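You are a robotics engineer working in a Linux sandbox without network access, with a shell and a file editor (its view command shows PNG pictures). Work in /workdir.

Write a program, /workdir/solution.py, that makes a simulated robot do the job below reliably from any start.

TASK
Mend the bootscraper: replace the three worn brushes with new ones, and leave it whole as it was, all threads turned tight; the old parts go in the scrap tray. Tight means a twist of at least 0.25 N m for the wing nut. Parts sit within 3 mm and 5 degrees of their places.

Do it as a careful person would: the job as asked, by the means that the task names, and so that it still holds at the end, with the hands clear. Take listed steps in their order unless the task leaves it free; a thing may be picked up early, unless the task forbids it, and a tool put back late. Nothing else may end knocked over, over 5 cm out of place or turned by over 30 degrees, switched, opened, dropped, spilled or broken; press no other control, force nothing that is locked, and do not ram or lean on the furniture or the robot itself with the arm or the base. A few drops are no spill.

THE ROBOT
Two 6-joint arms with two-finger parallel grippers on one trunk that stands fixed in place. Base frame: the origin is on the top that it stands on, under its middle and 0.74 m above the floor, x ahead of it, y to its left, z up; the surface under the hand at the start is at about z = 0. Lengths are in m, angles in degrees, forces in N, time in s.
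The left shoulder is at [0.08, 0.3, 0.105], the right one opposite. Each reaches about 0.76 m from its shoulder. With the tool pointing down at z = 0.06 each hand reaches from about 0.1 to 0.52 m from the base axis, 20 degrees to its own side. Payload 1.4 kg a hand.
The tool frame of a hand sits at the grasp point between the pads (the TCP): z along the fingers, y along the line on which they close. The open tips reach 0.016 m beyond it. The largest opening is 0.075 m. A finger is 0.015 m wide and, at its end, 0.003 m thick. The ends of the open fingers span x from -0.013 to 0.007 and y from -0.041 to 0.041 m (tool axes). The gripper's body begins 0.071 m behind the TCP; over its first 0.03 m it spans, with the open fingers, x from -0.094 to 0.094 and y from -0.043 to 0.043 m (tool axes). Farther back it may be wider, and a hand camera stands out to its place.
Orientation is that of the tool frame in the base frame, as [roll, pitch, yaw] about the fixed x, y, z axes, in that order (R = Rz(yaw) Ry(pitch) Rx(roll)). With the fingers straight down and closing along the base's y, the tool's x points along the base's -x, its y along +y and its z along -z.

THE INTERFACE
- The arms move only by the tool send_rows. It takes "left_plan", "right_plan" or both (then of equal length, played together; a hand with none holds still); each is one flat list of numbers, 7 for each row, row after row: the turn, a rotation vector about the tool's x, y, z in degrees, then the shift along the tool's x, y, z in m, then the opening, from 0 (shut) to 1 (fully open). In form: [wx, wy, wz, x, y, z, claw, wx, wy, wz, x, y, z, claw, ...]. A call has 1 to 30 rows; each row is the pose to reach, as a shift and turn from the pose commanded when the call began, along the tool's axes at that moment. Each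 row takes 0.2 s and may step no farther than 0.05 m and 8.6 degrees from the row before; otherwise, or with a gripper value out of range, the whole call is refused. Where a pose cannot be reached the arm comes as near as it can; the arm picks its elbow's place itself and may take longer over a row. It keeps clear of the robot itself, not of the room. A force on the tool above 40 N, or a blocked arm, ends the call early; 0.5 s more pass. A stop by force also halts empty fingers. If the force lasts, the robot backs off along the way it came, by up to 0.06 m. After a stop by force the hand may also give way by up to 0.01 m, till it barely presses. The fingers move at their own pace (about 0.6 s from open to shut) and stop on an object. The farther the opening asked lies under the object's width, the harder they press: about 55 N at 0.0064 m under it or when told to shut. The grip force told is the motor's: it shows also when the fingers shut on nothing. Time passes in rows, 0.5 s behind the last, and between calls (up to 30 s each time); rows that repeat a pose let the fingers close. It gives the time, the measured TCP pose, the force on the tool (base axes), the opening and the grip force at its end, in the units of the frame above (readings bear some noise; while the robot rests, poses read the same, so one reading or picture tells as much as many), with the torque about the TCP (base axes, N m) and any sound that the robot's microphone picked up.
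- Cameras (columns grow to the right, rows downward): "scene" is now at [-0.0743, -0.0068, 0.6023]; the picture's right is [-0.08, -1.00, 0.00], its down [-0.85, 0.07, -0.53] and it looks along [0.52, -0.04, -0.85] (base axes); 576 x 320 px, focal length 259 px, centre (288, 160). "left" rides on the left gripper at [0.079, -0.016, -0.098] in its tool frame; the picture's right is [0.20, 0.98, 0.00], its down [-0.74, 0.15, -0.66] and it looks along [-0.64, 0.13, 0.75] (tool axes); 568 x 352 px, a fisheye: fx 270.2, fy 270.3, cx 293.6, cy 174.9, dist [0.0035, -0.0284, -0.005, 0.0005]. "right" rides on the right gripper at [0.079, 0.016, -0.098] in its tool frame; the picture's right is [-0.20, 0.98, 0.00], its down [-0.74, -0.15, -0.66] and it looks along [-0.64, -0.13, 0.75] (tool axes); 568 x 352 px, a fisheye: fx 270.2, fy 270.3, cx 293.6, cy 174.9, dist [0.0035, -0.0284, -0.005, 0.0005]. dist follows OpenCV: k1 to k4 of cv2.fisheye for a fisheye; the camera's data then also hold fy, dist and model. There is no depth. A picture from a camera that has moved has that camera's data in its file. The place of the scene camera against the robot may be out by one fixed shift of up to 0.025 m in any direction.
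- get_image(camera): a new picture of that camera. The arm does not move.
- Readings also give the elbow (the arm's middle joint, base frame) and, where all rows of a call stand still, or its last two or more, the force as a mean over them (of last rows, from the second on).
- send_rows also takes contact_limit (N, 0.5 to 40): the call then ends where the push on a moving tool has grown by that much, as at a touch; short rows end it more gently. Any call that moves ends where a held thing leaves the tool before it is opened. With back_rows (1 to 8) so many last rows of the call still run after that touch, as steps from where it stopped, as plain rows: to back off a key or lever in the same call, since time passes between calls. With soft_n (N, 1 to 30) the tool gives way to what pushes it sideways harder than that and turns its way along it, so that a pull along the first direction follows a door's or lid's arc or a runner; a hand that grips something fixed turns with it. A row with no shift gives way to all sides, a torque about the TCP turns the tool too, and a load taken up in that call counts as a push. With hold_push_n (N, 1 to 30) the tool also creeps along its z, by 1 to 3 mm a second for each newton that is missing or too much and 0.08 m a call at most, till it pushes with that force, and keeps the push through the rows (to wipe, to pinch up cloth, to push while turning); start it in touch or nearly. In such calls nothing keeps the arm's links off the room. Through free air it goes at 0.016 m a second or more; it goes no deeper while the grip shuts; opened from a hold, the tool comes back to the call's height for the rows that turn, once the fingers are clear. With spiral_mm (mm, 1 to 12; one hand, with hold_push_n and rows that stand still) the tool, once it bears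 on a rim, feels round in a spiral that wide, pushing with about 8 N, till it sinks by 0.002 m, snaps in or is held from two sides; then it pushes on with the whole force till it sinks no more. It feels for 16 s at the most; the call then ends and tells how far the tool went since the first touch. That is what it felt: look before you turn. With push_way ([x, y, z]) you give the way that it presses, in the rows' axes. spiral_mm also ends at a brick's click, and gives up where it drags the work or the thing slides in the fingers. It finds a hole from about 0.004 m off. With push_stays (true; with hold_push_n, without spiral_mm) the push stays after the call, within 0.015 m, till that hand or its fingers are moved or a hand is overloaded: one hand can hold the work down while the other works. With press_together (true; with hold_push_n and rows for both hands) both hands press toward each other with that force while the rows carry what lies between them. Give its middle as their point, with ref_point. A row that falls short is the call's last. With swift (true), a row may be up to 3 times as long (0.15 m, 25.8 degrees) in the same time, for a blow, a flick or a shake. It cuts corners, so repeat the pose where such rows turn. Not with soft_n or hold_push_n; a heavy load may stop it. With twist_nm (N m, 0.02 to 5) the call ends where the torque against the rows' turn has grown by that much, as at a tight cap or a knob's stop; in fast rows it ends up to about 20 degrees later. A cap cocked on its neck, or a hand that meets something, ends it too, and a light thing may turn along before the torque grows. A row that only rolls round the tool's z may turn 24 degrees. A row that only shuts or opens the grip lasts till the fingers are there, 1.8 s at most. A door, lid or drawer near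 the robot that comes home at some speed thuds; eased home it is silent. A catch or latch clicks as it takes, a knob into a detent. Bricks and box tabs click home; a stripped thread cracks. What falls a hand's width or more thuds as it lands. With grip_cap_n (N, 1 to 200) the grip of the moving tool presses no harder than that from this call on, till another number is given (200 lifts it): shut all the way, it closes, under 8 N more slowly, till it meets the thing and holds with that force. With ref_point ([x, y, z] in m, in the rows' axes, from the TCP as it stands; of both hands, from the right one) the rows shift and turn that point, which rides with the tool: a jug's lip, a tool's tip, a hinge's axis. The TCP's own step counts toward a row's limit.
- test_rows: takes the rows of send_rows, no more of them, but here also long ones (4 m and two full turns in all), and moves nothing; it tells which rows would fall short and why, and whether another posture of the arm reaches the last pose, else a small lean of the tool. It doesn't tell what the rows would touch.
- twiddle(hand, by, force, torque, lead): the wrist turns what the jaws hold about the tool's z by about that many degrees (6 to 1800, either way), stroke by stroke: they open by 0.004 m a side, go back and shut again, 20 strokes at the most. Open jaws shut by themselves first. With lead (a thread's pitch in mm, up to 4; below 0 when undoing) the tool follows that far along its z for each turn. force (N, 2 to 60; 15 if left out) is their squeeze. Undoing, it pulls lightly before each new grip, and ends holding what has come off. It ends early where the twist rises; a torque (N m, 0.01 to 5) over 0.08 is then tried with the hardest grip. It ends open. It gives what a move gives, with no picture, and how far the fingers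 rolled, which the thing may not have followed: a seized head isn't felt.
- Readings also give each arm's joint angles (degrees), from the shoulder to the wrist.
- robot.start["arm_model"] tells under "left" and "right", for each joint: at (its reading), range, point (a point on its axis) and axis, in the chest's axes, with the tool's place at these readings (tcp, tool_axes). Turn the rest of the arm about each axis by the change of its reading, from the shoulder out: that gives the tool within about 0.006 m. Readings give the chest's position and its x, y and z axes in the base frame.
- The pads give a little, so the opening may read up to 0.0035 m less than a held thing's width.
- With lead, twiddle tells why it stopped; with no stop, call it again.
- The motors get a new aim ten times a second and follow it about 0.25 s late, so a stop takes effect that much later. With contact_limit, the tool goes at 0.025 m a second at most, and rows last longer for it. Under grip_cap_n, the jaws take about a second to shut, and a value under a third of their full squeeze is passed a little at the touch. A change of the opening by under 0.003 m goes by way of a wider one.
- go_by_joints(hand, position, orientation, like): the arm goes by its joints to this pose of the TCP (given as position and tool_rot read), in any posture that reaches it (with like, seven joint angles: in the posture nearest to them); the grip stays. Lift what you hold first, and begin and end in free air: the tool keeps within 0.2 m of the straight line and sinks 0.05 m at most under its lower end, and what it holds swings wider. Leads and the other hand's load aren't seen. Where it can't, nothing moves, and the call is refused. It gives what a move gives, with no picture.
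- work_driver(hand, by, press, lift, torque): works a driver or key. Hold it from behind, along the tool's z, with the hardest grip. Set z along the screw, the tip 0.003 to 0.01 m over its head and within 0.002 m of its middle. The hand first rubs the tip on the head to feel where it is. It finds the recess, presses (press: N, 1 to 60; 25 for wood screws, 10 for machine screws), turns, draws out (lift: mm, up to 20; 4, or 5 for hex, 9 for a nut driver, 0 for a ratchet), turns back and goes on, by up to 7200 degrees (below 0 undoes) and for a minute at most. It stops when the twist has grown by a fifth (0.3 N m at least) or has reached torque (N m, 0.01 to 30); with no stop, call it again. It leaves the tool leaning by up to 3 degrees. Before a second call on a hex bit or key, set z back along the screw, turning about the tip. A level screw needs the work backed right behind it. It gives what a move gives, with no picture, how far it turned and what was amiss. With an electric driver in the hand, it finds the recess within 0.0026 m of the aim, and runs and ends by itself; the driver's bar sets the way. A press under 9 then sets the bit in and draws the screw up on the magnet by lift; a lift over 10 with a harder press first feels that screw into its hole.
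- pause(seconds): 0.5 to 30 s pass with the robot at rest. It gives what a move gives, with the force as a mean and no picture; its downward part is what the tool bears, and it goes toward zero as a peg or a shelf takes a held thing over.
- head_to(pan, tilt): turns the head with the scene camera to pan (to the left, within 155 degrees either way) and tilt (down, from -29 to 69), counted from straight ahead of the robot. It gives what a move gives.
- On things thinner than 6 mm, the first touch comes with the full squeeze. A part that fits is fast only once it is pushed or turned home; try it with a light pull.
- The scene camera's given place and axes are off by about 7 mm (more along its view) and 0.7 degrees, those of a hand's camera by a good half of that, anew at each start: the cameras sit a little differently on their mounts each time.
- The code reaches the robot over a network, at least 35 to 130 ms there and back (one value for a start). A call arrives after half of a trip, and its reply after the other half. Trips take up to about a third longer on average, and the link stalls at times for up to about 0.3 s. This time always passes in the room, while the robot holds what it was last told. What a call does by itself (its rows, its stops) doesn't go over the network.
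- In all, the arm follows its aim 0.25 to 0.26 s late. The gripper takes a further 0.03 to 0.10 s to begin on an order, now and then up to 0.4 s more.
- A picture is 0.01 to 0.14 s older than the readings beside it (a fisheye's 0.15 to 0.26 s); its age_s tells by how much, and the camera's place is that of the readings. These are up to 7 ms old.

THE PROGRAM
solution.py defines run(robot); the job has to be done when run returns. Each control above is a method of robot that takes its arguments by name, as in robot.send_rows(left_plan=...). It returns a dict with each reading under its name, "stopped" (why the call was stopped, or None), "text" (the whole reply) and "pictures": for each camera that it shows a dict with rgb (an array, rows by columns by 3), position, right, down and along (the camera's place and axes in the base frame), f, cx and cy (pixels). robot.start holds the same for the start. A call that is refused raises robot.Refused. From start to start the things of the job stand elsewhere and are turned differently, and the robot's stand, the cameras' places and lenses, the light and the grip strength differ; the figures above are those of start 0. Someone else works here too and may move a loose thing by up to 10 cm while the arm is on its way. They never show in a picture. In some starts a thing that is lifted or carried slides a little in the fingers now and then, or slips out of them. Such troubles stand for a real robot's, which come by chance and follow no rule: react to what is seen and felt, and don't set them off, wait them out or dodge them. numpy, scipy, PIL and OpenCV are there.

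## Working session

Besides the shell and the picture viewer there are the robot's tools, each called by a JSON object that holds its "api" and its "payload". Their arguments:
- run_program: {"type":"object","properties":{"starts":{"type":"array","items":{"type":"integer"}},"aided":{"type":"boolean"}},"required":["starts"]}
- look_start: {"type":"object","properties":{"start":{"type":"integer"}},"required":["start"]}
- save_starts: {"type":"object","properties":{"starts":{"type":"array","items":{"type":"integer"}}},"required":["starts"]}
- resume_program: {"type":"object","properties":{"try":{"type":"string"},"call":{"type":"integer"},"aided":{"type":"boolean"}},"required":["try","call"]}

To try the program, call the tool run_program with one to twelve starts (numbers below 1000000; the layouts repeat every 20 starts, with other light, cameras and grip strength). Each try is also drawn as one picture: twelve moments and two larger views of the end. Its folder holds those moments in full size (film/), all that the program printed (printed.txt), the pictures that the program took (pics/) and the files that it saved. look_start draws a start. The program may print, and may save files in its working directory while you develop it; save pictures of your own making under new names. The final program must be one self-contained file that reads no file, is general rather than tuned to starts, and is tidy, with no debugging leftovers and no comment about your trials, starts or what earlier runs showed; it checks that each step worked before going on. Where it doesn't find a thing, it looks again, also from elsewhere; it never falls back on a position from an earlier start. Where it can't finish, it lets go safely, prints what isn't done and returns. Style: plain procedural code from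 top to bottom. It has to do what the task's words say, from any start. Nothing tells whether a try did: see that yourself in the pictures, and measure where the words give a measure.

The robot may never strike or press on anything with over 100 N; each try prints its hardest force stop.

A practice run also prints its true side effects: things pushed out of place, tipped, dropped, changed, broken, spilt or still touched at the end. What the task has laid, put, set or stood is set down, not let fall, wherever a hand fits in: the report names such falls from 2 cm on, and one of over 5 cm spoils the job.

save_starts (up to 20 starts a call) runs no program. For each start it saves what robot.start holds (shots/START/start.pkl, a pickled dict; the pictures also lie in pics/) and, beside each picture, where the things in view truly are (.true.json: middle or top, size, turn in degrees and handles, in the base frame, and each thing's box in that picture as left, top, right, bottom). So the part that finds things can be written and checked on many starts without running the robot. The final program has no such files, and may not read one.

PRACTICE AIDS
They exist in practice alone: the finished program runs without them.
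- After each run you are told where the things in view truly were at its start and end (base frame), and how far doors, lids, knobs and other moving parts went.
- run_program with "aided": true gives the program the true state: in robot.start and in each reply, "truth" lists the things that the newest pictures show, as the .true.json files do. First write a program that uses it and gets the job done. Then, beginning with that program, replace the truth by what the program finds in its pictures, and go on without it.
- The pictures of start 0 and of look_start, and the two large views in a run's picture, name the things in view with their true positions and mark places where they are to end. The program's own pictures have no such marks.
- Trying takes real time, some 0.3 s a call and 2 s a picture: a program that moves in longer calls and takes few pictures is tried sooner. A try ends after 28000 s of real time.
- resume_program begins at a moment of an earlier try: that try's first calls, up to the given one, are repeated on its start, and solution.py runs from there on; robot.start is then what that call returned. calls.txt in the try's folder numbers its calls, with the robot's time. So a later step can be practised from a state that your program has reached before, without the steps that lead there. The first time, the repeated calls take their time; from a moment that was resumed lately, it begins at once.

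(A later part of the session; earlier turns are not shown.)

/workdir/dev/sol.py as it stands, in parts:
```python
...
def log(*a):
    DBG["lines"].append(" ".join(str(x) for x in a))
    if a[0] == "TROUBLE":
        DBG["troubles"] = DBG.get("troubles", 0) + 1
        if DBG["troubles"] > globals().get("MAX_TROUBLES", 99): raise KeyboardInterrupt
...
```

```bash
cd /workdir/dev; grep -n "^def set_down" -A42 g_handle.py | grep "#D"; python3 - <<'E'
import glob,re
rows=[]
for f in sorted(glob.glob('/workdir/runs/02[1245]_start*/log.txt')):
    L=open(f).read().splitlines()
    for i,l in enumerate(L):
        if l.startswith('  PARK'):
            for j in range(i,min(i+40,len(L))):
                if 'SET' in L[j] or 'DOWN' in L[j]:
                    rows.append((f[14:26],l.split('[')[0][7:],L[j].strip()[:110])); break
print(len(rows)); 
for r in rows[:6]: print(r)
E
f=../runs/025_start139/log.txt; n=$(grep -n "PARK right side" $f | head -1 | cut -d: -f1); sed -n "$n,$((n+18))p" $f | cut -c1-200
```

```text
274-    note_truth(thing["name"])  #D
282-    note_truth(thing["name"])  #D
283-    log("  short %.1f" % (1000 * (tool(arm)[2, 3] - (T @ G)[2, 3])))  #D
293-    note_truth(thing["name"])  #D
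297-    note_truth(thing["name"])  #D
0
  PARK right side brush [ 120. -560.] room 0.02
 travel cost 4.13 top 167 lack 0 rows 15
t183 c111 r [ 127.9 -547.4   63.7] yaw -44.6 z [ 10.1 -10.1] lag [ 0.3  0.4 -0.6  1.2  0.2  0.2] F [-0.3 -2.3 -1.3] Mz 0.01 gap 55.6 55.1   
PHOTO 15 right
  measure right side brush ['0.56', '0.56', '0.55'] [-0.2 -0.1  0.4] [ 0.   0.2 -0. ] sd [0.7 0.8 1. ]
      TRUE right side brush [ 133. -551.   50.] -134.0 1 est-true [-1.6 -0.2  0.1] 89.2
t186 c114 r [ 127.7 -545.9   45.1] yaw -44.8 z [10.  -9.5] lag [-0.2 -0.2 -1.4  0.8 -0.5 -0.6] F [-0.9 -2.5  7.1] Mz 0.01 gap 55.6 54.6   
    off [ 0.2 -0.9 -0.4] [0.4 0.  0.2]
      TRUE right side brush [ 134. -550.   32.] -135.0 1 est-true [-2.5  0.5 -0.4] -89.8
  short -0.4
t187 c115 r [ 127.8 -546.    45.3] yaw -44.8 z [10.  -9.5] lag [-0.2  0.1 -0.6 -0.3 -0.5 -0.4] F [-0.5 -1.   1.5] Mz 0.01 gap 55.6 54.5   
    off [ 0.1 -0.1 -0.3] [-0. -0. -0.]
t188 c116 r [ 127.5 -545.    44.7] yaw -45.0 z [ 9.9 -9.4] lag [-0.2  0.  -0.4 -0.3 -0.4 -0.2] F [-1.  -1.  -0.5] Mz 0.01 gap 67.6 0.0 {'grip_cap_n': 200}  
      TRUE right side brush [ 133. -550.   32.] -135.0 0 est-true [-1.6  0.8  0. ] -89.8
t189 c117 r [ 127.5 -544.6   95.6] yaw -44.9 z [ 9.9 -9.6] lag [-0.3  0.4  0.6 -0.4 -0.5 -0.4] F [ 0.   0.4 -2. ] Mz 0.02 gap 67.6 0.1   
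    off [-0.1  0.4  0.9] [-0.1  0.   0. ]
      TRUE right side brush [ 133. -550.   32.] -135.0 0 est-true [-1.6  0.8  0. ] -89.8
STEP 4 call 117 take_off_nut ('left',) cpu 20
  lookouts 121 [('2.7', array([-0., 70., 40.]), -29), ('2.9', array([-80.,  -0.,  40.]), 0)]
```

```bash
cd /workdir; cmp solution.py dev/old/v13/fin_run026.py && echo same; wc -l solution.py dev/*.py | tail -40
```

```text
same
    13 dev/t_lag.py
    14 dev/t_load.py
    26 dev/t_loc.py
     7 dev/t_loc2.py
    33 dev/t_loose.py
    22 dev/t_nut.py
    14 dev/t_nutcrop.py
    13 dev/t_nutput.py
    16 dev/t_nutput2.py
    11 dev/t_nutviews.py
     5 dev/t_q.py
    18 dev/t_q1.py
     9 dev/t_rail.py
    19 dev/t_see.py
    14 dev/t_sideput.py
    17 dev/t_survey.py
     9 dev/t_table.py
    11 dev/t_tint.py
    22 dev/t_tray.py
    25 dev/t_tray2.py
    21 dev/t_tray3.py
    11 dev/t_tuft.py
    24 dev/t_up.py
     1 dev/t_way.py
    30 dev/t_worn.py
    21 dev/view.py
    46 dev/vis0.py
   139 dev/vis1.py
    25 dev/x1.py
    33 dev/x2.py
    49 dev/x3.py
    37 dev/x4.py
     2 dev/x5.py
    30 dev/x6.py
    24 dev/x7.py
    48 dev/x8.py
    19 dev/x9.py
     1 dev/x_none.py
    77 dev/z_debug.py
 11509 total
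```

```bash
cd /workdir/dev; cat f_find.py
```

```text
# ---------------------------------------------------------------- finding things

def spots(pics, kind, centre, radius, z=0.0, marks=None):
    """Poses at which the pictures show a thing of this kind, best first."""
    if not kind["marks"]:
        found = [hit for pic in pics if pic["arm"] for hit in spot_nut(pic, centre, min(radius, 0.15), z, 0.35)]
    else:
        found = spot(pics, marks or kind["marks"], kind["period"], centre, radius, z, kind.get("least", 0.3))
    log("  spots", [("%.2f" % score, (1000 * T[:3, 3]).round(), round(heading(T))) for score, T in found[:5]])  #D
    return [T for _, T in found if -0.05 < T[0, 3] < 0.75 and table_end(-1) - 0.1 < T[1, 3] < table_end(1) + 0.1]


def can_look(arm, T, sky, points):
    """Whether these points of the hand and its load have room at T."""
    return (0.15 < reach(arm, T) < 0.55 and lack_of_height(sky, [T], points)[0] < 0.005
            and not intrusion([T], points)[0] and wrist_room(arm, [T])[0] > 0 and not snagged(arm, T))


def views(centre):
    """Ever more pictures of the table: from the head, then from the hands, beginning near this point."""
    for arm in S["arms"].values():
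        go_home(arm)
    yield scene_photo()
    posts = [(arm, shift(*arm["points"][0][:2]) @ turn(z=yaw) @ down(distance, 0, 0.15)) for arm in S["arms"].values()
             for distance, step in ((0.2, 45), (0.33, 30)) for yaw in range(-90, 91, step)]
    visited = []
    for arm, T in sorted(posts, key=lambda post: norm(post[1][:2, 3] - centre)):
        if (all(apart(T, other)[0] > 0.1 for other in visited) and can_look(arm, T, skyline(), bulk(arm, OPEN))
                and allowed(arm, [T])):
            visited.append(T)
            travel(arm, T)
            yield photo(arm)


def respot(pic, name, radius):
    """Search a picture for a standing thing within this radius of where it was."""
    thing, was, least = S["things"][name], place(name), 0.55 if pic["arm"] else 0.35
    twins = [place(other) for other in resting() if other != name and S["things"][other]["kind"] == thing["kind"]]
    for T in spots([pic], thing, was[:2, 3], radius, was[2, 3], assembly(name, "marks")):
        if all(apart(T, twin)[0] > apart(T, was)[0] for twin in twins):
            before, turned = (S["x"].copy(), S["P"].copy()), heading(was) - heading(T)
            put(name, T @ turn(z=turned - wrap(turned, thing["period"])), 0.1, 30)
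            sd = 0.01 if thing["marks"] else 0.0005
            confirm(*sighting(pic, name), np.array([sd, sd, 1, 1, 1, rad(4)]))
            if not thing["marks"] or see(pic, name, least) >= least or not thing["sharp"]:
                return True
            S["x"], S["P"] = before
    return False


def recognise(pic, name):
    """Whether the picture shows a thing: a part anywhere near, the base or the tray about where it was."""
    thing = S["things"][name]
    if "width" in thing:
        return respot(pic, name, 0.05) or respot(pic, name, 0.2)
    least = max(0.65 - 0.1 * thing["misses"], 0.45)
    if see(pic, name, least) >= least:
        return True
    doubt(name, 0.006, 2)
    return see(pic, name, least + 0.1) >= least + 0.1


def watch_neighbours(pic, name):
    """Note it if the picture shows that a loose brush near this part has been moved."""
    for other in loose_parts():
        thing, was = S["things"][other], place(other)
        if other != name and thing["sharp"] and not thing["askew"] and apart(was, place(name))[0] < 0.25:
            before = S["x"].copy(), S["P"].copy()
            if not respot(pic, other, 0.12) or apart(was, place(other))[0] < 0.02:
                S["x"], S["P"] = before
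            else:  #D
                log("  MOVED", other, (1000 * was[:2, 3]).round(), (1000 * place(other)[:2, 3]).round()); note_truth(other)  #D


def vagueness(pic, goal):
    """How ill a picture taken from there would tell where goal lies on the base (m)."""
    seen = inv(eye(pic)) @ place("base")
    edges, normals, colours = features(pic, "base")[0](seen)
    edges, normals = edges[colours == BLUE], normals[colours == BLUE]
    prior_info = np.diag(np.r_[0.01, 0.01, 0.005, 0.015, 0.015, 0.04] ** -2.0)
    info = align(pic, seen, edges, normals, pixels(pic, apply(seen, edges)), seen, prior_info, 1)[1]
    lever = np.c_[np.eye(3), -cross_matrix(apply(inv(place("base")), goal[:3, 3]))]
    return np.sqrt(np.trace(lever @ inv(info) @ lever.T))


def lookouts(arm, name, goal, opening):
    """Poses near goal for looking at a thing, best first. A load is kept level and low."""
    sky, points, options, wide = skyline(), bulk(arm, opening), [], name == "base"
    pic = masked(arm, S["robot"].start["pictures"][arm["name"]], opening, arm["load"])
    level = flat(goal @ turn(y=180)) @ shift(z=goal[2, 3])
    hand = inv(level) @ goal if arm["load"] else down(lean=-10)
    poses = [level @ shift(-back, aside, up) @ turn(z=yaw) @ hand for back in (0.04, 0.08, 0.12, 0.18, 0)[:4 + wide]
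             for up in (0.08, 0.055, 0.04)[:3 if wide or arm["load"] else 1:1 + wide]
             for aside in (0, 0.07, -0.07, 0.14, -0.14)[:1 + 4 * wide] for yaw in (0, 30, -30)[:1 + 2 * wide]]
    costs = [apart(T, goal)[0] / 150 + apart(T, goal)[1] / 80000 + bool(arm["load"]) * (T - goal)[2, 3] / 40
             for T in poses]
    for k in np.argsort(costs):
        if poses[k][2, 3] > 0.2 or len(options) > 2 and costs[k] + 0.001 > min(options)[0]:
            continue
        try:
            pic["q"] = leaned(arm, poses[k])
        except Trouble:
            continue
        T = tool(arm, q=pic["q"])
        if can_look(arm, T, sky, points):
            options.append((costs[k] + (vagueness(pic, goal) if wide else 0), len(options), T))
    log("  lookouts", len(options), [("%.1f" % (1000 * o[0]), (1000 * (inv(level) @ o[2])[:3, 3]).round(), round(heading(inv(level) @ o[2] @ turn(y=180)))) for o in sorted(options)[:2]])  #D
    return [T for _, _, T in sorted(options)]


def find(arm, name, goal, opening=None):
    """Go and find a thing on which the hand is to work at goal. If it is not near its place, raise Trouble."""
    make_way(arm)
    thing, was = S["things"][name], place(name)
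    options = lookouts(arm, name, goal, opening or arm["gap"]) if thing["marks"] else []
    options, looks = options[:12] + [shift(z=thing.get("hover", 0.08)) @ goal], 0
    for T in options:
        if looks < 2 and (T is options[-1] or allowed(arm, [T])):
            travel(arm, T, opening)
            looks += 1
            pic = photo(arm)
            if recognise(pic, name):
                break
    else:
        if "width" in thing:
            lose_track(name)
        elif any(respot(pic, name, 0.25) for pic in views(was[:2, 3])):
            thing["misses"] += 1
        else:
            raise Missing("the %s is nowhere to be seen" % name)
        raise Trouble("the %s was not at its place" % name)
    if "width" in thing:
        watch_neighbours(pic, name)
    else:
        thing["misses"] = 0
    distance, degrees = apart(was, place(name))
    if distance > 0.025 or degrees > (12 if thing["marks"] else 35):
        raise Trouble("the %s was not at its place" % name)


def check_place(arm, name):
    """Take a last look from close by, and raise Trouble if the thing is no longer where it was found.

    The wider view counts for more, once it has shown twice over that the thing is there after all."""
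    thing, pic, was = S["things"][name], photo(arm), place(name)
    if thing["sharp"]:
        there = see(pic, name, 0.7) > 0.4
    else:
        there = any(apart(T, was)[0] < 0.02 for T in spots([pic], thing, was[:2, 3], 0.03, was[2, 3]))
    thing["alarms"] = 0 if there else (thing["alarms"] + 1) % 3
    if thing["alarms"]:
        doubt(name, 0.005, 2)
        raise Trouble("the %s has been moved" % name)


def end_in_view(pics, side):
    """The ray in which the last picture shows the end of the bare table beside a shoulder."""
    ys = side * np.arange(0.42, 0.8, 0.005)
    bare = np.max([overhead(pic, pic["maps"][GREY], np.arange(-0.02, 0.03, 0.005), ys, 0) for pic in pics], 0)
    end = ys[np.argmax(np.r_[bare.mean(1)[:-1], 0] < 0.3)] - 0.015 * side
    return dict(arm=None, given=pics[-1]["given"], ray=apply(inv(eye(pics[-1])), (0, end, 0)))


def survey():
    """Gauge the hand cameras, and find the bootscraper, the tray and the new brushes."""
    pics = [scene_photo(S["robot"].start["pictures"]["scene"])]
    update(S["robot"].head_to(pan=0, tilt=60))
    pics.append(scene_photo())
    S["ends"] = {side: end_in_view(pics, side) for side in (1, -1)}
    log("ENDS", table_end(1), table_end(-1))  #D
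    for arm in S["arms"].values():
        go(arm, shift(z=0.05) @ tool(arm), step=0.03)
        for x in 0.2, 0.24, 0.17:
            travel(arm, down(0.22, 0.3 * arm["side"], 0.16))
            go(arm, down(x, 0.3 * arm["side"], 0.11, 0, -15), step=0.03)
            if see_fingers(photo(arm)):
                break
        go_home(arm)
    sides = [mark for seat in SIDE_SEATS.values() for mark in moved(seat, SIDE_BRUSH["marks"][:1])]
    wanted = [(["base"], BASE, BASE["marks"] + sides), (["tray"], TRAY, None),
              (["new brush %d" % k for k in (1, 2, 3)], NEW_BRUSH, None)]
    for pic in views((0.35, 0.3)):
        pics.append(pic)
        for names, kind, marks in wanted:
            found = [] if names[0] in S["things"] else spots(pics, kind, (0.33, 0.05), 0.6, 0, marks)
            for name, T in zip(names, found if len(found) >= len(names) else []):
                enter(name, kind)
                put(name, T, 0.03, 4)
        if all(names[0] in S["things"] for names, _, _ in wanted):
            break
    else:
        raise Missing("the bootscraper, the tray or a new brush is nowhere to be seen")
    for k, seat in enumerate(SOLE_SEATS):
        enter("worn brush %d" % (k + 1), WORN_BRUSH, "base", seat)
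    for side in SIDE:
        enter(side + " side brush", SIDE_BRUSH, "base", SIDE_SEATS[side])
        enter(side + " wing nut", NUT, "base", NUT_SEATS[side])
    for name in hosted(None):
        respot(pics[2], name, 0.02)
    try:
        find(nearer_arm(place("tray")), "tray", shift(*place("tray")[:3, 3]) @ down(0, 0, 0.03))
    except Trouble as trouble:
        recover(trouble)
```

```bash
cd /workdir/dev; cat g_handle.py
```

```text
# ---------------------------------------------------------------- picking up and setting down

def frame(host):
    return place(host) if host else np.eye(4)


def nearer_arm(T):
    return min(S["arms"].values(), key=lambda arm: reach(arm, T))


def may_work(arm, T, slack=0.0):
    """Whether T is on this arm's side, or not too far across in front of the mast."""
    return arm is nearer_arm(T) or abs(bearing(arm, T)) < 71 + slack and reach(arm, T) < 0.6


def over_base(T):
    return bool(np.all(np.abs(apply(inv(place("base")), T[:3, 3])[:2]) < (0.11, 0.14)))


def ways_round(thing, seats):
    return [seat @ turn(z=yaw) for seat in seats for yaw in range(0, 360, thing["period"])]


def grip_pose(kind, x, yaw, lean):
    """The tool's pose on a part, with the ends of the pads at the part's gripping height."""
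    pads = shift(y=kind["middle"]) @ turn(z=yaw) @ down(x, 0, kind["height"] + 0.00006 * abs(lean), 0, lean)
    return pads @ shift(0.001, 0, -0.011)


def way_in(thing, T, G):
    """The poses of a tool that holds a part by G, from the mouth of the part's seat down to T."""
    pivot = turn(z=180 * (G[0, 0] > 0)) @ shift(0.092, 0.02)
    return [T @ pivot @ shift(x / 1000, y / 1000, z / 1000) @ turn(x=-roll, y=pitch) @ inv(pivot) @ G
            for x, y, z, roll, pitch in thing["way_in"]]


def fits(arm, thing, T, G, on_base, room=0.003):
    """With what ease the hand, holding a part at T by G, reaches into its seat and out; 0 if it lacks reach or room."""
    poses = [T @ G] + on_base * [shift(z=thing["entry"] + 0.008) @ T @ G, *way_in(thing, T, G)[:1]]
    if within_reach(arm, poses) and clearance(poses[:1], hand_points(thing["opening"]))[0] > room:
        return min(ease(arm, poses), 3.3)
    return 0


def can_descend(arm, T):
    return allowed(arm, [shift(z=0.06) @ T, T, shift(y=-0.012 * arm["side"]) @ T])


def choose_grip(name, host, seats):
    """A hand, its pose on the thing and its sideways tilt; if there is one, such that it also reaches a seat."""
    thing, T = S["things"][name], place(name)
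    ends = [frame(host) @ seat for seat in seats]
    arms = [arm for arm in S["arms"].values() if may_work(arm, T, 3)]
    if not seats and len(arms) > 1:
        arms = [arm for arm in arms if len(free_spots(thing, [arm])) > 30] or arms
    arms.sort(key=lambda arm: max(reach(arm, end) for end in [T, *ends]))
    offsets = np.roll(thing["offsets"], -(thing["misses"] // 2))
    grips, risks = [], []
    for lean in thing["leans"] + (() if thing["host"] else (-12, -25)):
        for G in (grip_pose(thing, x, yaw, lean) for x in offsets for yaw in (0, 180)):
            for tilt in (0,) if thing["host"] else (0, 5, -5, 10, -10, 14, -14):
                awkward = abs(tilt) / 5 + 2 * (abs(G[0, 3]) > 0.045) + max(-lean, 0) / 2
                grips.append((G, tilt))
                risks.append(round(100 * intrusion([T @ tilted(G, tilt)], BODY)[0] + awkward))
    for risk in sorted(set(risks)):
        choices = []
        for G, tilt, arm in ((*grips[k], arm) for k in np.flatnonzero(np.equal(risks, risk)) for arm in arms):
            here = fits(arm, thing, T, tilted(G, tilt), over_base(T), 0.003 - abs(tilt) / 5000)
            if here:
                steep = G[2, 2] < -0.92 + 0.06 * (thing["period"] == 360)
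                there = max(fits(arm, thing, end, G, host == "base") if steep else 0 for end in ends) if ends else here
                choices.append((-min(here, there) - here / 100, len(choices), arm, G, tilt))
        for _, _, arm, G, tilt in sorted(choices):
            if can_descend(arm, T @ tilted(G, tilt)):
                return arm, G, tilt
    for arm in S["arms"].values():
        go_home(arm)
    if thing["misses"]:
        lose_track(name)
    raise Trouble("no hand can take hold of the %s" % name)


def tilted(G, tilt):
    return shift(z=0.0004 * abs(tilt)) @ G @ turn(x=tilt)


def take_hold(arm, name, G):
    """Note that the hand holds this thing. The pads square it up; the rest is as it was measured."""
    thing = S["things"][name]
    off = unnudge(inv(place(name) @ G) @ tool(arm)) * [1, 0, 1, 0, 1, 0]
    thing.update(host=arm["name"], seat=inv(G @ nudge(off)), misses=0)
    arm.update({"load": thing, "held gap": arm["gap"]})


def close_on(arm, name, G, width, play=0.004, force=200, step=0.015, press=0.0):
    """Bring the open fingers to their pose on a part, and close them on it."""
    note_truth(name)  #D
    goal = place(name) @ G
    if not go(arm, goal, step=step, press=press) and apart(tool(arm), goal)[0] > 0.004:
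        go(arm, goal, press=press)
    x, y, z = (tool(arm) - goal)[:3, 3]
    if norm([x, y, max(z, 0)]) > 0.002 + play:
        raise Trouble("the fingers did not get down beside the %s" % name)
    grip(arm, 0, force)
    if not holds(arm, width - 0.001, play):
        raise Trouble("the fingers did not close on the %s" % name)


def pick_up(arm, name, G, tilt):
    thing, T = S["things"][name], place(name)
    host, seat, grasp, entry = thing["host"], thing["seat"], tilted(G, tilt), thing["entry"] * over_base(T)
    opening = next((wide for wide in (OPEN, 0.062) if clearance([T @ grasp], hand_points(wide))[0] > 0.008), 0)
    find(arm, host or name, T @ grasp, OPEN)
    travel(arm, shift(z=thing["hover"]) @ place(name) @ grasp, max(opening, thing["opening"]))
    if host or thing["marks"]:
        check_place(arm, host or name)
    close_on(arm, name, grasp, thing["width"])
    take_hold(arm, name, G)
    note_truth(name)  #D
    lift(arm, entry)
    if thing["kind"] == "side brush" and host:
        held = thing["seat"]
        photo(arm)
        if apart(held, thing["seat"])[0] > 0.01:
            set_down(arm, host, seat, False)
            raise Trouble("the %s slid in the fingers" % name)
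    if doorway(arm, tool(arm)) is not None:
        go(arm, doorway(arm, tool(arm)))
    note_truth(name)  #D


def doorway(arm, T):
    """If the load is hemmed in above T, as between the studs: the pose a step nearer where it is free."""
    nearer = T @ shift(y=-0.04 * np.sign(T[0, 1]))
    room = clearance([shift(z=0.02) @ P for P in (T, nearer)], bulk(arm, arm["gap"]))
    return nearer if room[0] < 0.01 < room[1] else None


def lift(arm, entry):
    above = shift(z=entry + 0.015) @ tool(arm)
    go(arm, above, step=0.012)
    if tool(arm)[2, 3] < above[2, 3] - 0.012:
        name = arm["load"]["name"]
        go(arm, tool(arm))
        lose_track(name)
        raise Trouble("the %s does not come up" % name)


def free_spots(kind, arms, reserved=(), ample=0.05, cramped=False):
    """Poses on the table with room for a thing, best first: off to one hand's side, or handy for both."""
    farthest, least = (0.48, 0.01) if cramped else (0.42, 0.022)
    places = [shift(x, y) @ turn(z=yaw) for x in np.arange(0.02, 0.45, 0.02) for y in np.arange(-0.7, 0.71, 0.02)
             if all(0.18 < reach(arm, shift(x, y)) < farthest and may_work(arm, shift(x, y))
                    and not snagged(arm, shift(x, y, 0.03)) for arm in arms)
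             for yaw in (0, 45, 90, 135)]
    room = clearance(places, cloud(kind["boxes"], 0.025), [*reserved, (place("base"), LEAFLET)])
    cost = -4 * np.minimum(room, ample)
    for k, T in enumerate(places):
        far, (x, y) = max(reach(arm, T) for arm in arms), T[:2, 3]
        if len(arms) > 1:
            cost[k] += far + abs(T[0, 0]) / 20 - min(x, 0.16)
        else:
            edges = 0.12 - x, 0.2 - abs(y), abs(y) + 0.14 - abs(table_end(arms[0]["side"]))
            cost[k] += 0.4 * abs(far - 0.27) + 0.5 * np.maximum(edges, 0).sum()
    return [places[k] for k in np.argsort(cost) if room[k] > least]


def parking(arm, relay):
    """Where to put the held thing for now. Room is kept for fallen parts, handovers and the side brushes."""
    thing, both = arm["load"], list(S["arms"].values())
    reserved = [(shift(*place(name)[:2, 3]), [box((-0.13, 0.13), (-0.13, 0.13), (0, 0.04), DARK)])
                for name in loose_parts() if S["things"][name]["askew"]]
    if not relay:
        reserved += [(T, [box((-0.1, 0.1), (-0.032, 0.032), (0, 0.04), DARK)]) for T in free_spots(NEW_BRUSH, both)[:1]]
        for name in hosted("base") if thing["kind"] == "nut" else []:
            if name.endswith("side brush"):
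                best = free_spots(SIDE_BRUSH, [nearer_arm(place(name))], reserved)[:1]
                reserved += [(T, SIDE_BRUSH["boxes"]) for T in best]
    users, G = both if relay else [arm], inv(thing["seat"])
    for arms, kept, room in (users, reserved, 0.02), (users, reserved, 0.008), (users, [], 0.008), ([arm], [], 0.003):
        for T in free_spots(thing, arms, kept, cramped=room < 0.005)[:200]:
            for way in T, T @ turn(z=180):
                if fits(arm, thing, way, G, False, room) and can_descend(arm, way @ G):
                    log("  PARK", thing["name"], (1000 * way[:2, 3]).round(), "room", room)  #D
                    return way
    raise Missing("there is no room on the table for the %s" % thing["name"])


def gauge_nut(arm, T):
    """Touch the side brush with the held nut, a little way from T, to learn how low it hangs in the fingers.

    One that hangs lower than it seemed to lie is also farther along the camera's line of sight."""
    touch = place("base") @ shift(-0.035, 0, -THREAD) @ inv(place("base")) @ T @ inv(arm["load"]["seat"])
    go(arm, shift(z=0.03) @ touch, shift(z=0.01) @ touch, step=0.012)
    note_truth(arm["load"]["name"])  #D
    go(arm, shift(z=-0.005) @ touch, step=0.005, press=1)
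    lower = tool(arm)[2, 3] - touch[2, 3]
    log("  gauged %.1f" % (1000 * lower))  #D
    arm["load"]["seat"] = shift(-0.7 * lower, 0, 1.1 * lower) @ arm["load"]["seat"]
    go(arm, shift(z=0.027) @ tool(arm), shift(z=0.02) @ T @ inv(arm["load"]["seat"]), step=0.012)


def is_borne(arm, goal):
    """Whether the thread bears the held nut at goal. One that has slid off beside its stud sinks on."""
    go(arm, shift(z=-0.007) @ goal, step=0.005, press=1)
    log("  borne %.1f" % (1000 * (tool(arm)[2, 3] - goal[2, 3])))  #D
    return tool(arm)[2, 3] > goal[2, 3] - 0.0045


def feel_way(arm, places, entry, depth):
    """Lower the held part to this depth under the mouth of each of these places. Returns the first that lets it in.

    It is in if it sinks by most of that depth, counted from the mouth or from where it has come down on the rim."""
    rim = entry
    for T in places:
        goal = T @ inv(arm["load"]["seat"])
        go(arm, shift(z=entry + 0.005) @ goal, step=0.008)
        note_truth(arm["load"]["name"])  #D
        go(arm, shift(z=entry - depth) @ goal, step=max(depth / 3, 0.005), press=1)
        log("  sunk %.1f" % (1000 * (goal[2, 3] + entry - tool(arm)[2, 3])))  #D
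        height = tool(arm)[2, 3] - goal[2, 3]
        sunk = min(rim, entry + 0.005) - height > max(0.65 * depth, depth - 0.008)
        if sunk and (arm["load"]["kind"] != "nut" or is_borne(arm, goal)):
            return T
        rim = max(rim, height)
        go(arm, shift(z=entry + 0.012) @ goal)
    return None


def feed_in(arm, T):
    """Feel the held part onto its stud, or slide it along its guides. Returns where it went in, or None."""
    thing, G = arm["load"], inv(arm["load"]["seat"])
    if thing["way_in"]:
        go(arm, *way_in(thing, T, G), step=0.006)
    if thing["tries"]:
        facing = turn(z=heading(T @ G @ turn(y=180)))
        places = [shift(*apply(facing, (x / 1000, y / 1000, 0))) @ T for x, y in thing["tries"]]
        found = feel_way(arm, places, thing["entry"], min(thing["entry"], 0.012))
        if found is None:
            return None
        T = blend(T, found, 0.7)
    if thing["kind"] == "side brush":
        return feel_way(arm, [T @ shift(y=-mm / 1000) @ turn(z=yaw) for mm, yaw in PAST_RAIL], RAIL, 0.012)
    return T


def approach(arm, host, seat):
    """Carry the held thing to just above its seat, and measure both anew."""
    thing = arm["load"]
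    entry = thing["entry"] * (host == "base")
    if host:
        find(arm, host, shift(z=entry) @ frame(host) @ seat @ inv(thing["seat"]))
    above = shift(z=0.045 if host == "tray" else entry + 0.018) @ frame(host) @ seat
    door = doorway(arm, above @ inv(thing["seat"]))
    travel(arm, above @ inv(thing["seat"]) if door is None else door)
    if host == "base":
        check_place(arm, host)
    elif thing["slides"]:
        photo(arm)
    if door is not None:
        go(arm, shift(z=entry + 0.018) @ frame(host) @ seat @ inv(thing["seat"]), step=0.012)
    if host and thing["kind"] == "nut":
        gauge_nut(arm, frame(host) @ seat)


def set_down(arm, host, seat, afresh=True):
    """Lower the held thing onto the table or into its seat till it bears there, and let go."""
    thing = arm["load"]
    if afresh:
        approach(arm, host, seat)
    T, G, entry = frame(host) @ seat, inv(thing["seat"]), thing["entry"] * (host == "base")
    note_truth(thing["name"])  #D
    if host == "tray":
        found = feel_way(arm, [T @ shift(x) for x in (0, -0.013, 0.013)], 0.031, 0.031)
    else:
        found = feed_in(arm, T) if host and afresh else T
    if found is not None or not entry:
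        T = T if found is None else found
        go(arm, T @ G, step=0.005, press=4)
    note_truth(thing["name"])  #D
    log("  short %.1f" % (1000 * (tool(arm)[2, 3] - (T @ G)[2, 3])))  #D
    if thing["slides"] and tool(arm)[2, 3] > (T @ G)[2, 3] + 0.003:
        photo(arm)
    if place(thing["name"])[2, 3] > T[2, 3] + (0.022 if not entry else 0.007 if thing["tries"] else 0.005):
        thing["misses"] += 1
        go(arm, shift(z=entry + 0.025) @ T @ G, step=0.012)
        raise Trouble("the %s did not go down into its place" % thing["name"])
    let_go(arm)
    if host:
        thing.update(host=host, seat=seat)
    note_truth(thing["name"])  #D
    go(arm, shift(z=thing["hover"]) @ tool(arm), step=0.015)
    if entry and thing["slides"]:
        check_seat(arm, thing["name"])
    note_truth(thing["name"])  #D


def check_seat(arm, name):
    """Make sure that a brush has stayed down and straight in its seat."""
    pic = photo(arm)
    see(pic, "base", 0.75)
    T, share = measure(pic, name, np.r_[0.003, 0.003, 0.005, 0.04, 0.04, 0.03])
    distance, degrees = apart(T, place(name))
    if share > 0.7 and (distance > 0.006 or degrees > 5):
        lose_track(name)
        raise Trouble("the %s sits askew" % name)


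def let_go(arm):
    """Stop pressing, then open the fingers a little."""
    thing, arm["load"] = arm["load"], None
    put(thing["name"], flat(place(thing["name"])), 0.003, 3)
    go(arm, shift(z=0.0005) @ tool(arm))
    grip(arm, thing["width"] + 0.012)


def wing_grip(roll, way):
    """The tool's pose on a nut's wing tips, this far round from its top; way 1 has the camera on the outside."""
    return shift(z=0.014) @ turn(x=roll) @ grip_pose(dict(middle=0, height=-0.003), 0, -90 * way * np.sign(roll), 0)


def other_grips(thing):
    """Poses of the tool on a part that lies any side up, and the width there; those nearest to its top come first."""
    for roll in 0, 90, -90, 180:
        y, z = apply(turn(x=-roll), corners_of(thing))[:, 1:].T
        y = y[z > z.max() - 0.015]
        face = dict(middle=(y.min() + y.max()) / 2, height=z.max() - 0.011)
        for lean, x in ((lean, x) for lean in (0, 15, 30, -20) for x in np.array([0, 0.3, -0.3]) * size_of(thing)[2]):
            for yaw in 0, 180:
                yield turn(x=roll) @ grip_pose(face, x, yaw, lean), np.ptp(y)
        if thing["kind"] == "nut" and not roll:
            yield from ((wing_grip(side * degrees, way), 0.04) for degrees in (60, 68, 45, 95, 80, 110, 125, 15)
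                        for side in (1, -1) for way in (1, -1))


def pick_up_askew(name):
    """Take hold of a part that lies askew, wherever the hand finds room; after misses, in other ways."""
    thing, T = S["things"][name], place(name)
    arms = sorted(S["arms"].values(), key=lambda arm: reach(arm, T))
    grips = [(G, width, tilt) for tilt in (0, 15, -15, 30, -30) for G, width in other_grips(thing)]
    if thing["misses"] > 1:
        np.random.default_rng(thing["misses"]).shuffle(grips)
    for G, width, tilt in grips:
        poses = [shift(z=rise) @ T @ G @ turn(x=tilt) for rise in np.arange(0, 0.009, 0.001)]
        for opening in (min(width + 0.024, OPEN), min(width + 0.012, OPEN)) if poses[0][2, 2] < -0.5 else ():
            free = ((clearance(poses, hand_points(opening, 0.02), TABLE_TOP) > -0.001)
                    & (clearance(poses, hand_points(opening, 0), TABLE_TOP) > 0.003)
                    & (clearance(poses, BODY, TABLE_TOP) > 0.012))
            grasp = poses[free.argmax()]
            for arm in arms if free.any() else ():
                if has_access(arm, grasp):
                    log("GRIP askew", name, arm["name"], "tool tilt %.0f on part %.0f" % (180 - tilt_of(grasp), 180 - tilt_of(G)), "opening %.0f" % (1000 * opening), "rise", free.argmax(), tilt)  #D
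                    travel(arm, grasp @ shift(z=-0.04), opening)
                    close_on(arm, name, inv(T) @ grasp, width, 0.011, 14 if thing["kind"] == "nut" else 200, 0.005, 1)
                    return take_hold(arm, name, G)
    near = {other: apart(place(other), T)[0] for other in loose_parts() if not S["things"][other]["askew"]}
    if over_base(T) or min(near.values(), default=1) > 0.22:
        raise Missing("no hand can take hold of the %s where it lies" % name)
    bring(min(near, key=near.get))
    raise Trouble("the %s was hemmed in" % name)


def has_access(arm, T):
    """Whether the hand gets to T and away again, along its fingers as well as upwards."""
    poses = [shift(z=0.04) @ T @ shift(z=-0.04), T @ shift(z=-0.04), T, shift(z=0.04) @ T]
    return not intrusion([T], BODY)[0] and within_reach(arm, poses) and allowed(arm, poses) and way_to(arm, poses[1])


def stand_up(arm):
    """Put the held part on the table as nearly upright as the hand can turn it, and let it settle.

    A nut that would fall back is laid flat instead, where the hand has room to take it by the wing tips."""
    thing, opening = arm["load"], min(arm["gap"] + 0.012, OPEN)
    places = free_spots(thing, [arm], (), 0.1)[:300] + free_spots(thing, [arm], cramped=True)[:50]
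    places = np.reshape([T @ turn(z=yaw) for T in places for yaw in (0, 180)], (-1, 4, 4))
    points, nut = hand_points(opening), thing["kind"] == "nut"
    for roll in sorted([*range(-30, 31, 5), 90, -90] if nut else range(-180, 180, 5), key=abs):
        lie = shift(z=-apply(turn(x=roll), corners_of(thing))[:, 2].min()) @ turn(x=roll)
        grasp = lie @ inv(thing["seat"])
        if grasp[2, 2] > -0.3 or apply(grasp, points)[:, 2].min() < 0.001 or apply(grasp, BODY)[:, 2].min() < 0.015:
            continue
        grasps = [grasp] + [turn(z=yaw) @ lie @ wing_grip(-60 * np.sign(roll), 1)
                            for yaw in (-20, 20) if nut and abs(roll) == 90]
        room = np.min([clearance(places @ G, np.r_[points, points - [0, 0, 0.04]]) for G in grasps], 0)
        both_ways = np.minimum(room.reshape(-1, 2).min(1), 0.015).repeat(2)
        for k in np.argsort(-both_ways - np.minimum(room, 0.03), kind="stable"):
            T, out = places[k] @ grasp, rad(bearing(arm, places[k]))
            if (room[k] > 0.008 and abs(T[:2, 2] @ [np.cos(out), np.sin(out)]) < 0.4
                    and within_reach(arm, places[k] @ grasps) and all(has_access(arm, G) for G in places[k] @ grasps)):
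                log("STAND UP", thing["name"], "roll", roll, "tool tilt %.0f" % (180 - tilt_of(T)), (1000 * T[:3, 3]).round(), "room %.0f" % (1000 * room[k]))  #D
                travel(arm, shift(z=0.03) @ T)
                go(arm, T, step=0.006, press=1)
                note_truth(thing["name"])  #D
                lose_track(thing["name"])
                go(arm, tool(arm))
                grip(arm, opening)
                update(S["robot"].pause(seconds=1.5))
                go(arm, T @ shift(z=-0.015), step=0.003)
                return go(arm, T @ shift(z=-0.04), shift(z=0.04) @ T @ shift(z=-0.04), step=0.015)
    raise Missing("there is no room on the table for the %s" % thing["name"])


def bring(name, host=None, seats=()):
    """Carry a part to one of these seats, or to a free spot; by way of the table if no hand reaches both ends."""
    thing = S["things"][name]
    seats = ways_round(thing, seats)
    for _ in range(16):
        try:
            if thing["lost"]:
                search(name)
            if thing["host"] not in SIDE:
                pick_up_askew(name) if thing["askew"] else pick_up(*choose_grip_logged(name, host, seats))
            arm = S["arms"][thing["host"]]
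            if thing["askew"]:
                stand_up(arm)
                continue
            for seat in seats if thing["misses"] < 2 else ():
                if fits(arm, thing, frame(host) @ seat, inv(thing["seat"]), host == "base"):
                    return set_down(arm, host, seat)
            set_down(arm, None, parking(arm, bool(seats) and not thing["misses"]))
            if not seats:
                return None
        except Trouble as trouble:
            if thing["host"] not in SIDE:
                thing["misses"] += 1
                if thing["askew"] or thing["misses"] > 3:
                    lose_track(name)
            recover(trouble)
    raise Missing("the %s could not be brought to its place" % name)


def choose_grip_logged(name, host, seats):
    arm, G, tilt = choose_grip(name, host, seats)
    log("GRIP", name, arm["name"], G[:3, 3].round(3), "lean %.0f" % np.degrees(np.arccos(-G[2, 2])), tilt)  #D
    return arm, name, G, tilt


def recover(trouble):
    """Free an empty hand that is down among the things."""
    print("Trying again:", trouble)
    log("TROUBLE", trouble)  #D
    doubt("base", 0.002, 0.7)
    for arm in S["arms"].values():
        if not arm["load"] and not arm["home"]:
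            grip(arm, max(arm["gap"] + 0.01, 0.052))
            go(arm, shift(z=np.clip(0.1 - tool(arm)[2, 3], 0.025, 0.06)) @ tool(arm))
        if not arm["home"]:
            settle(arm)
```

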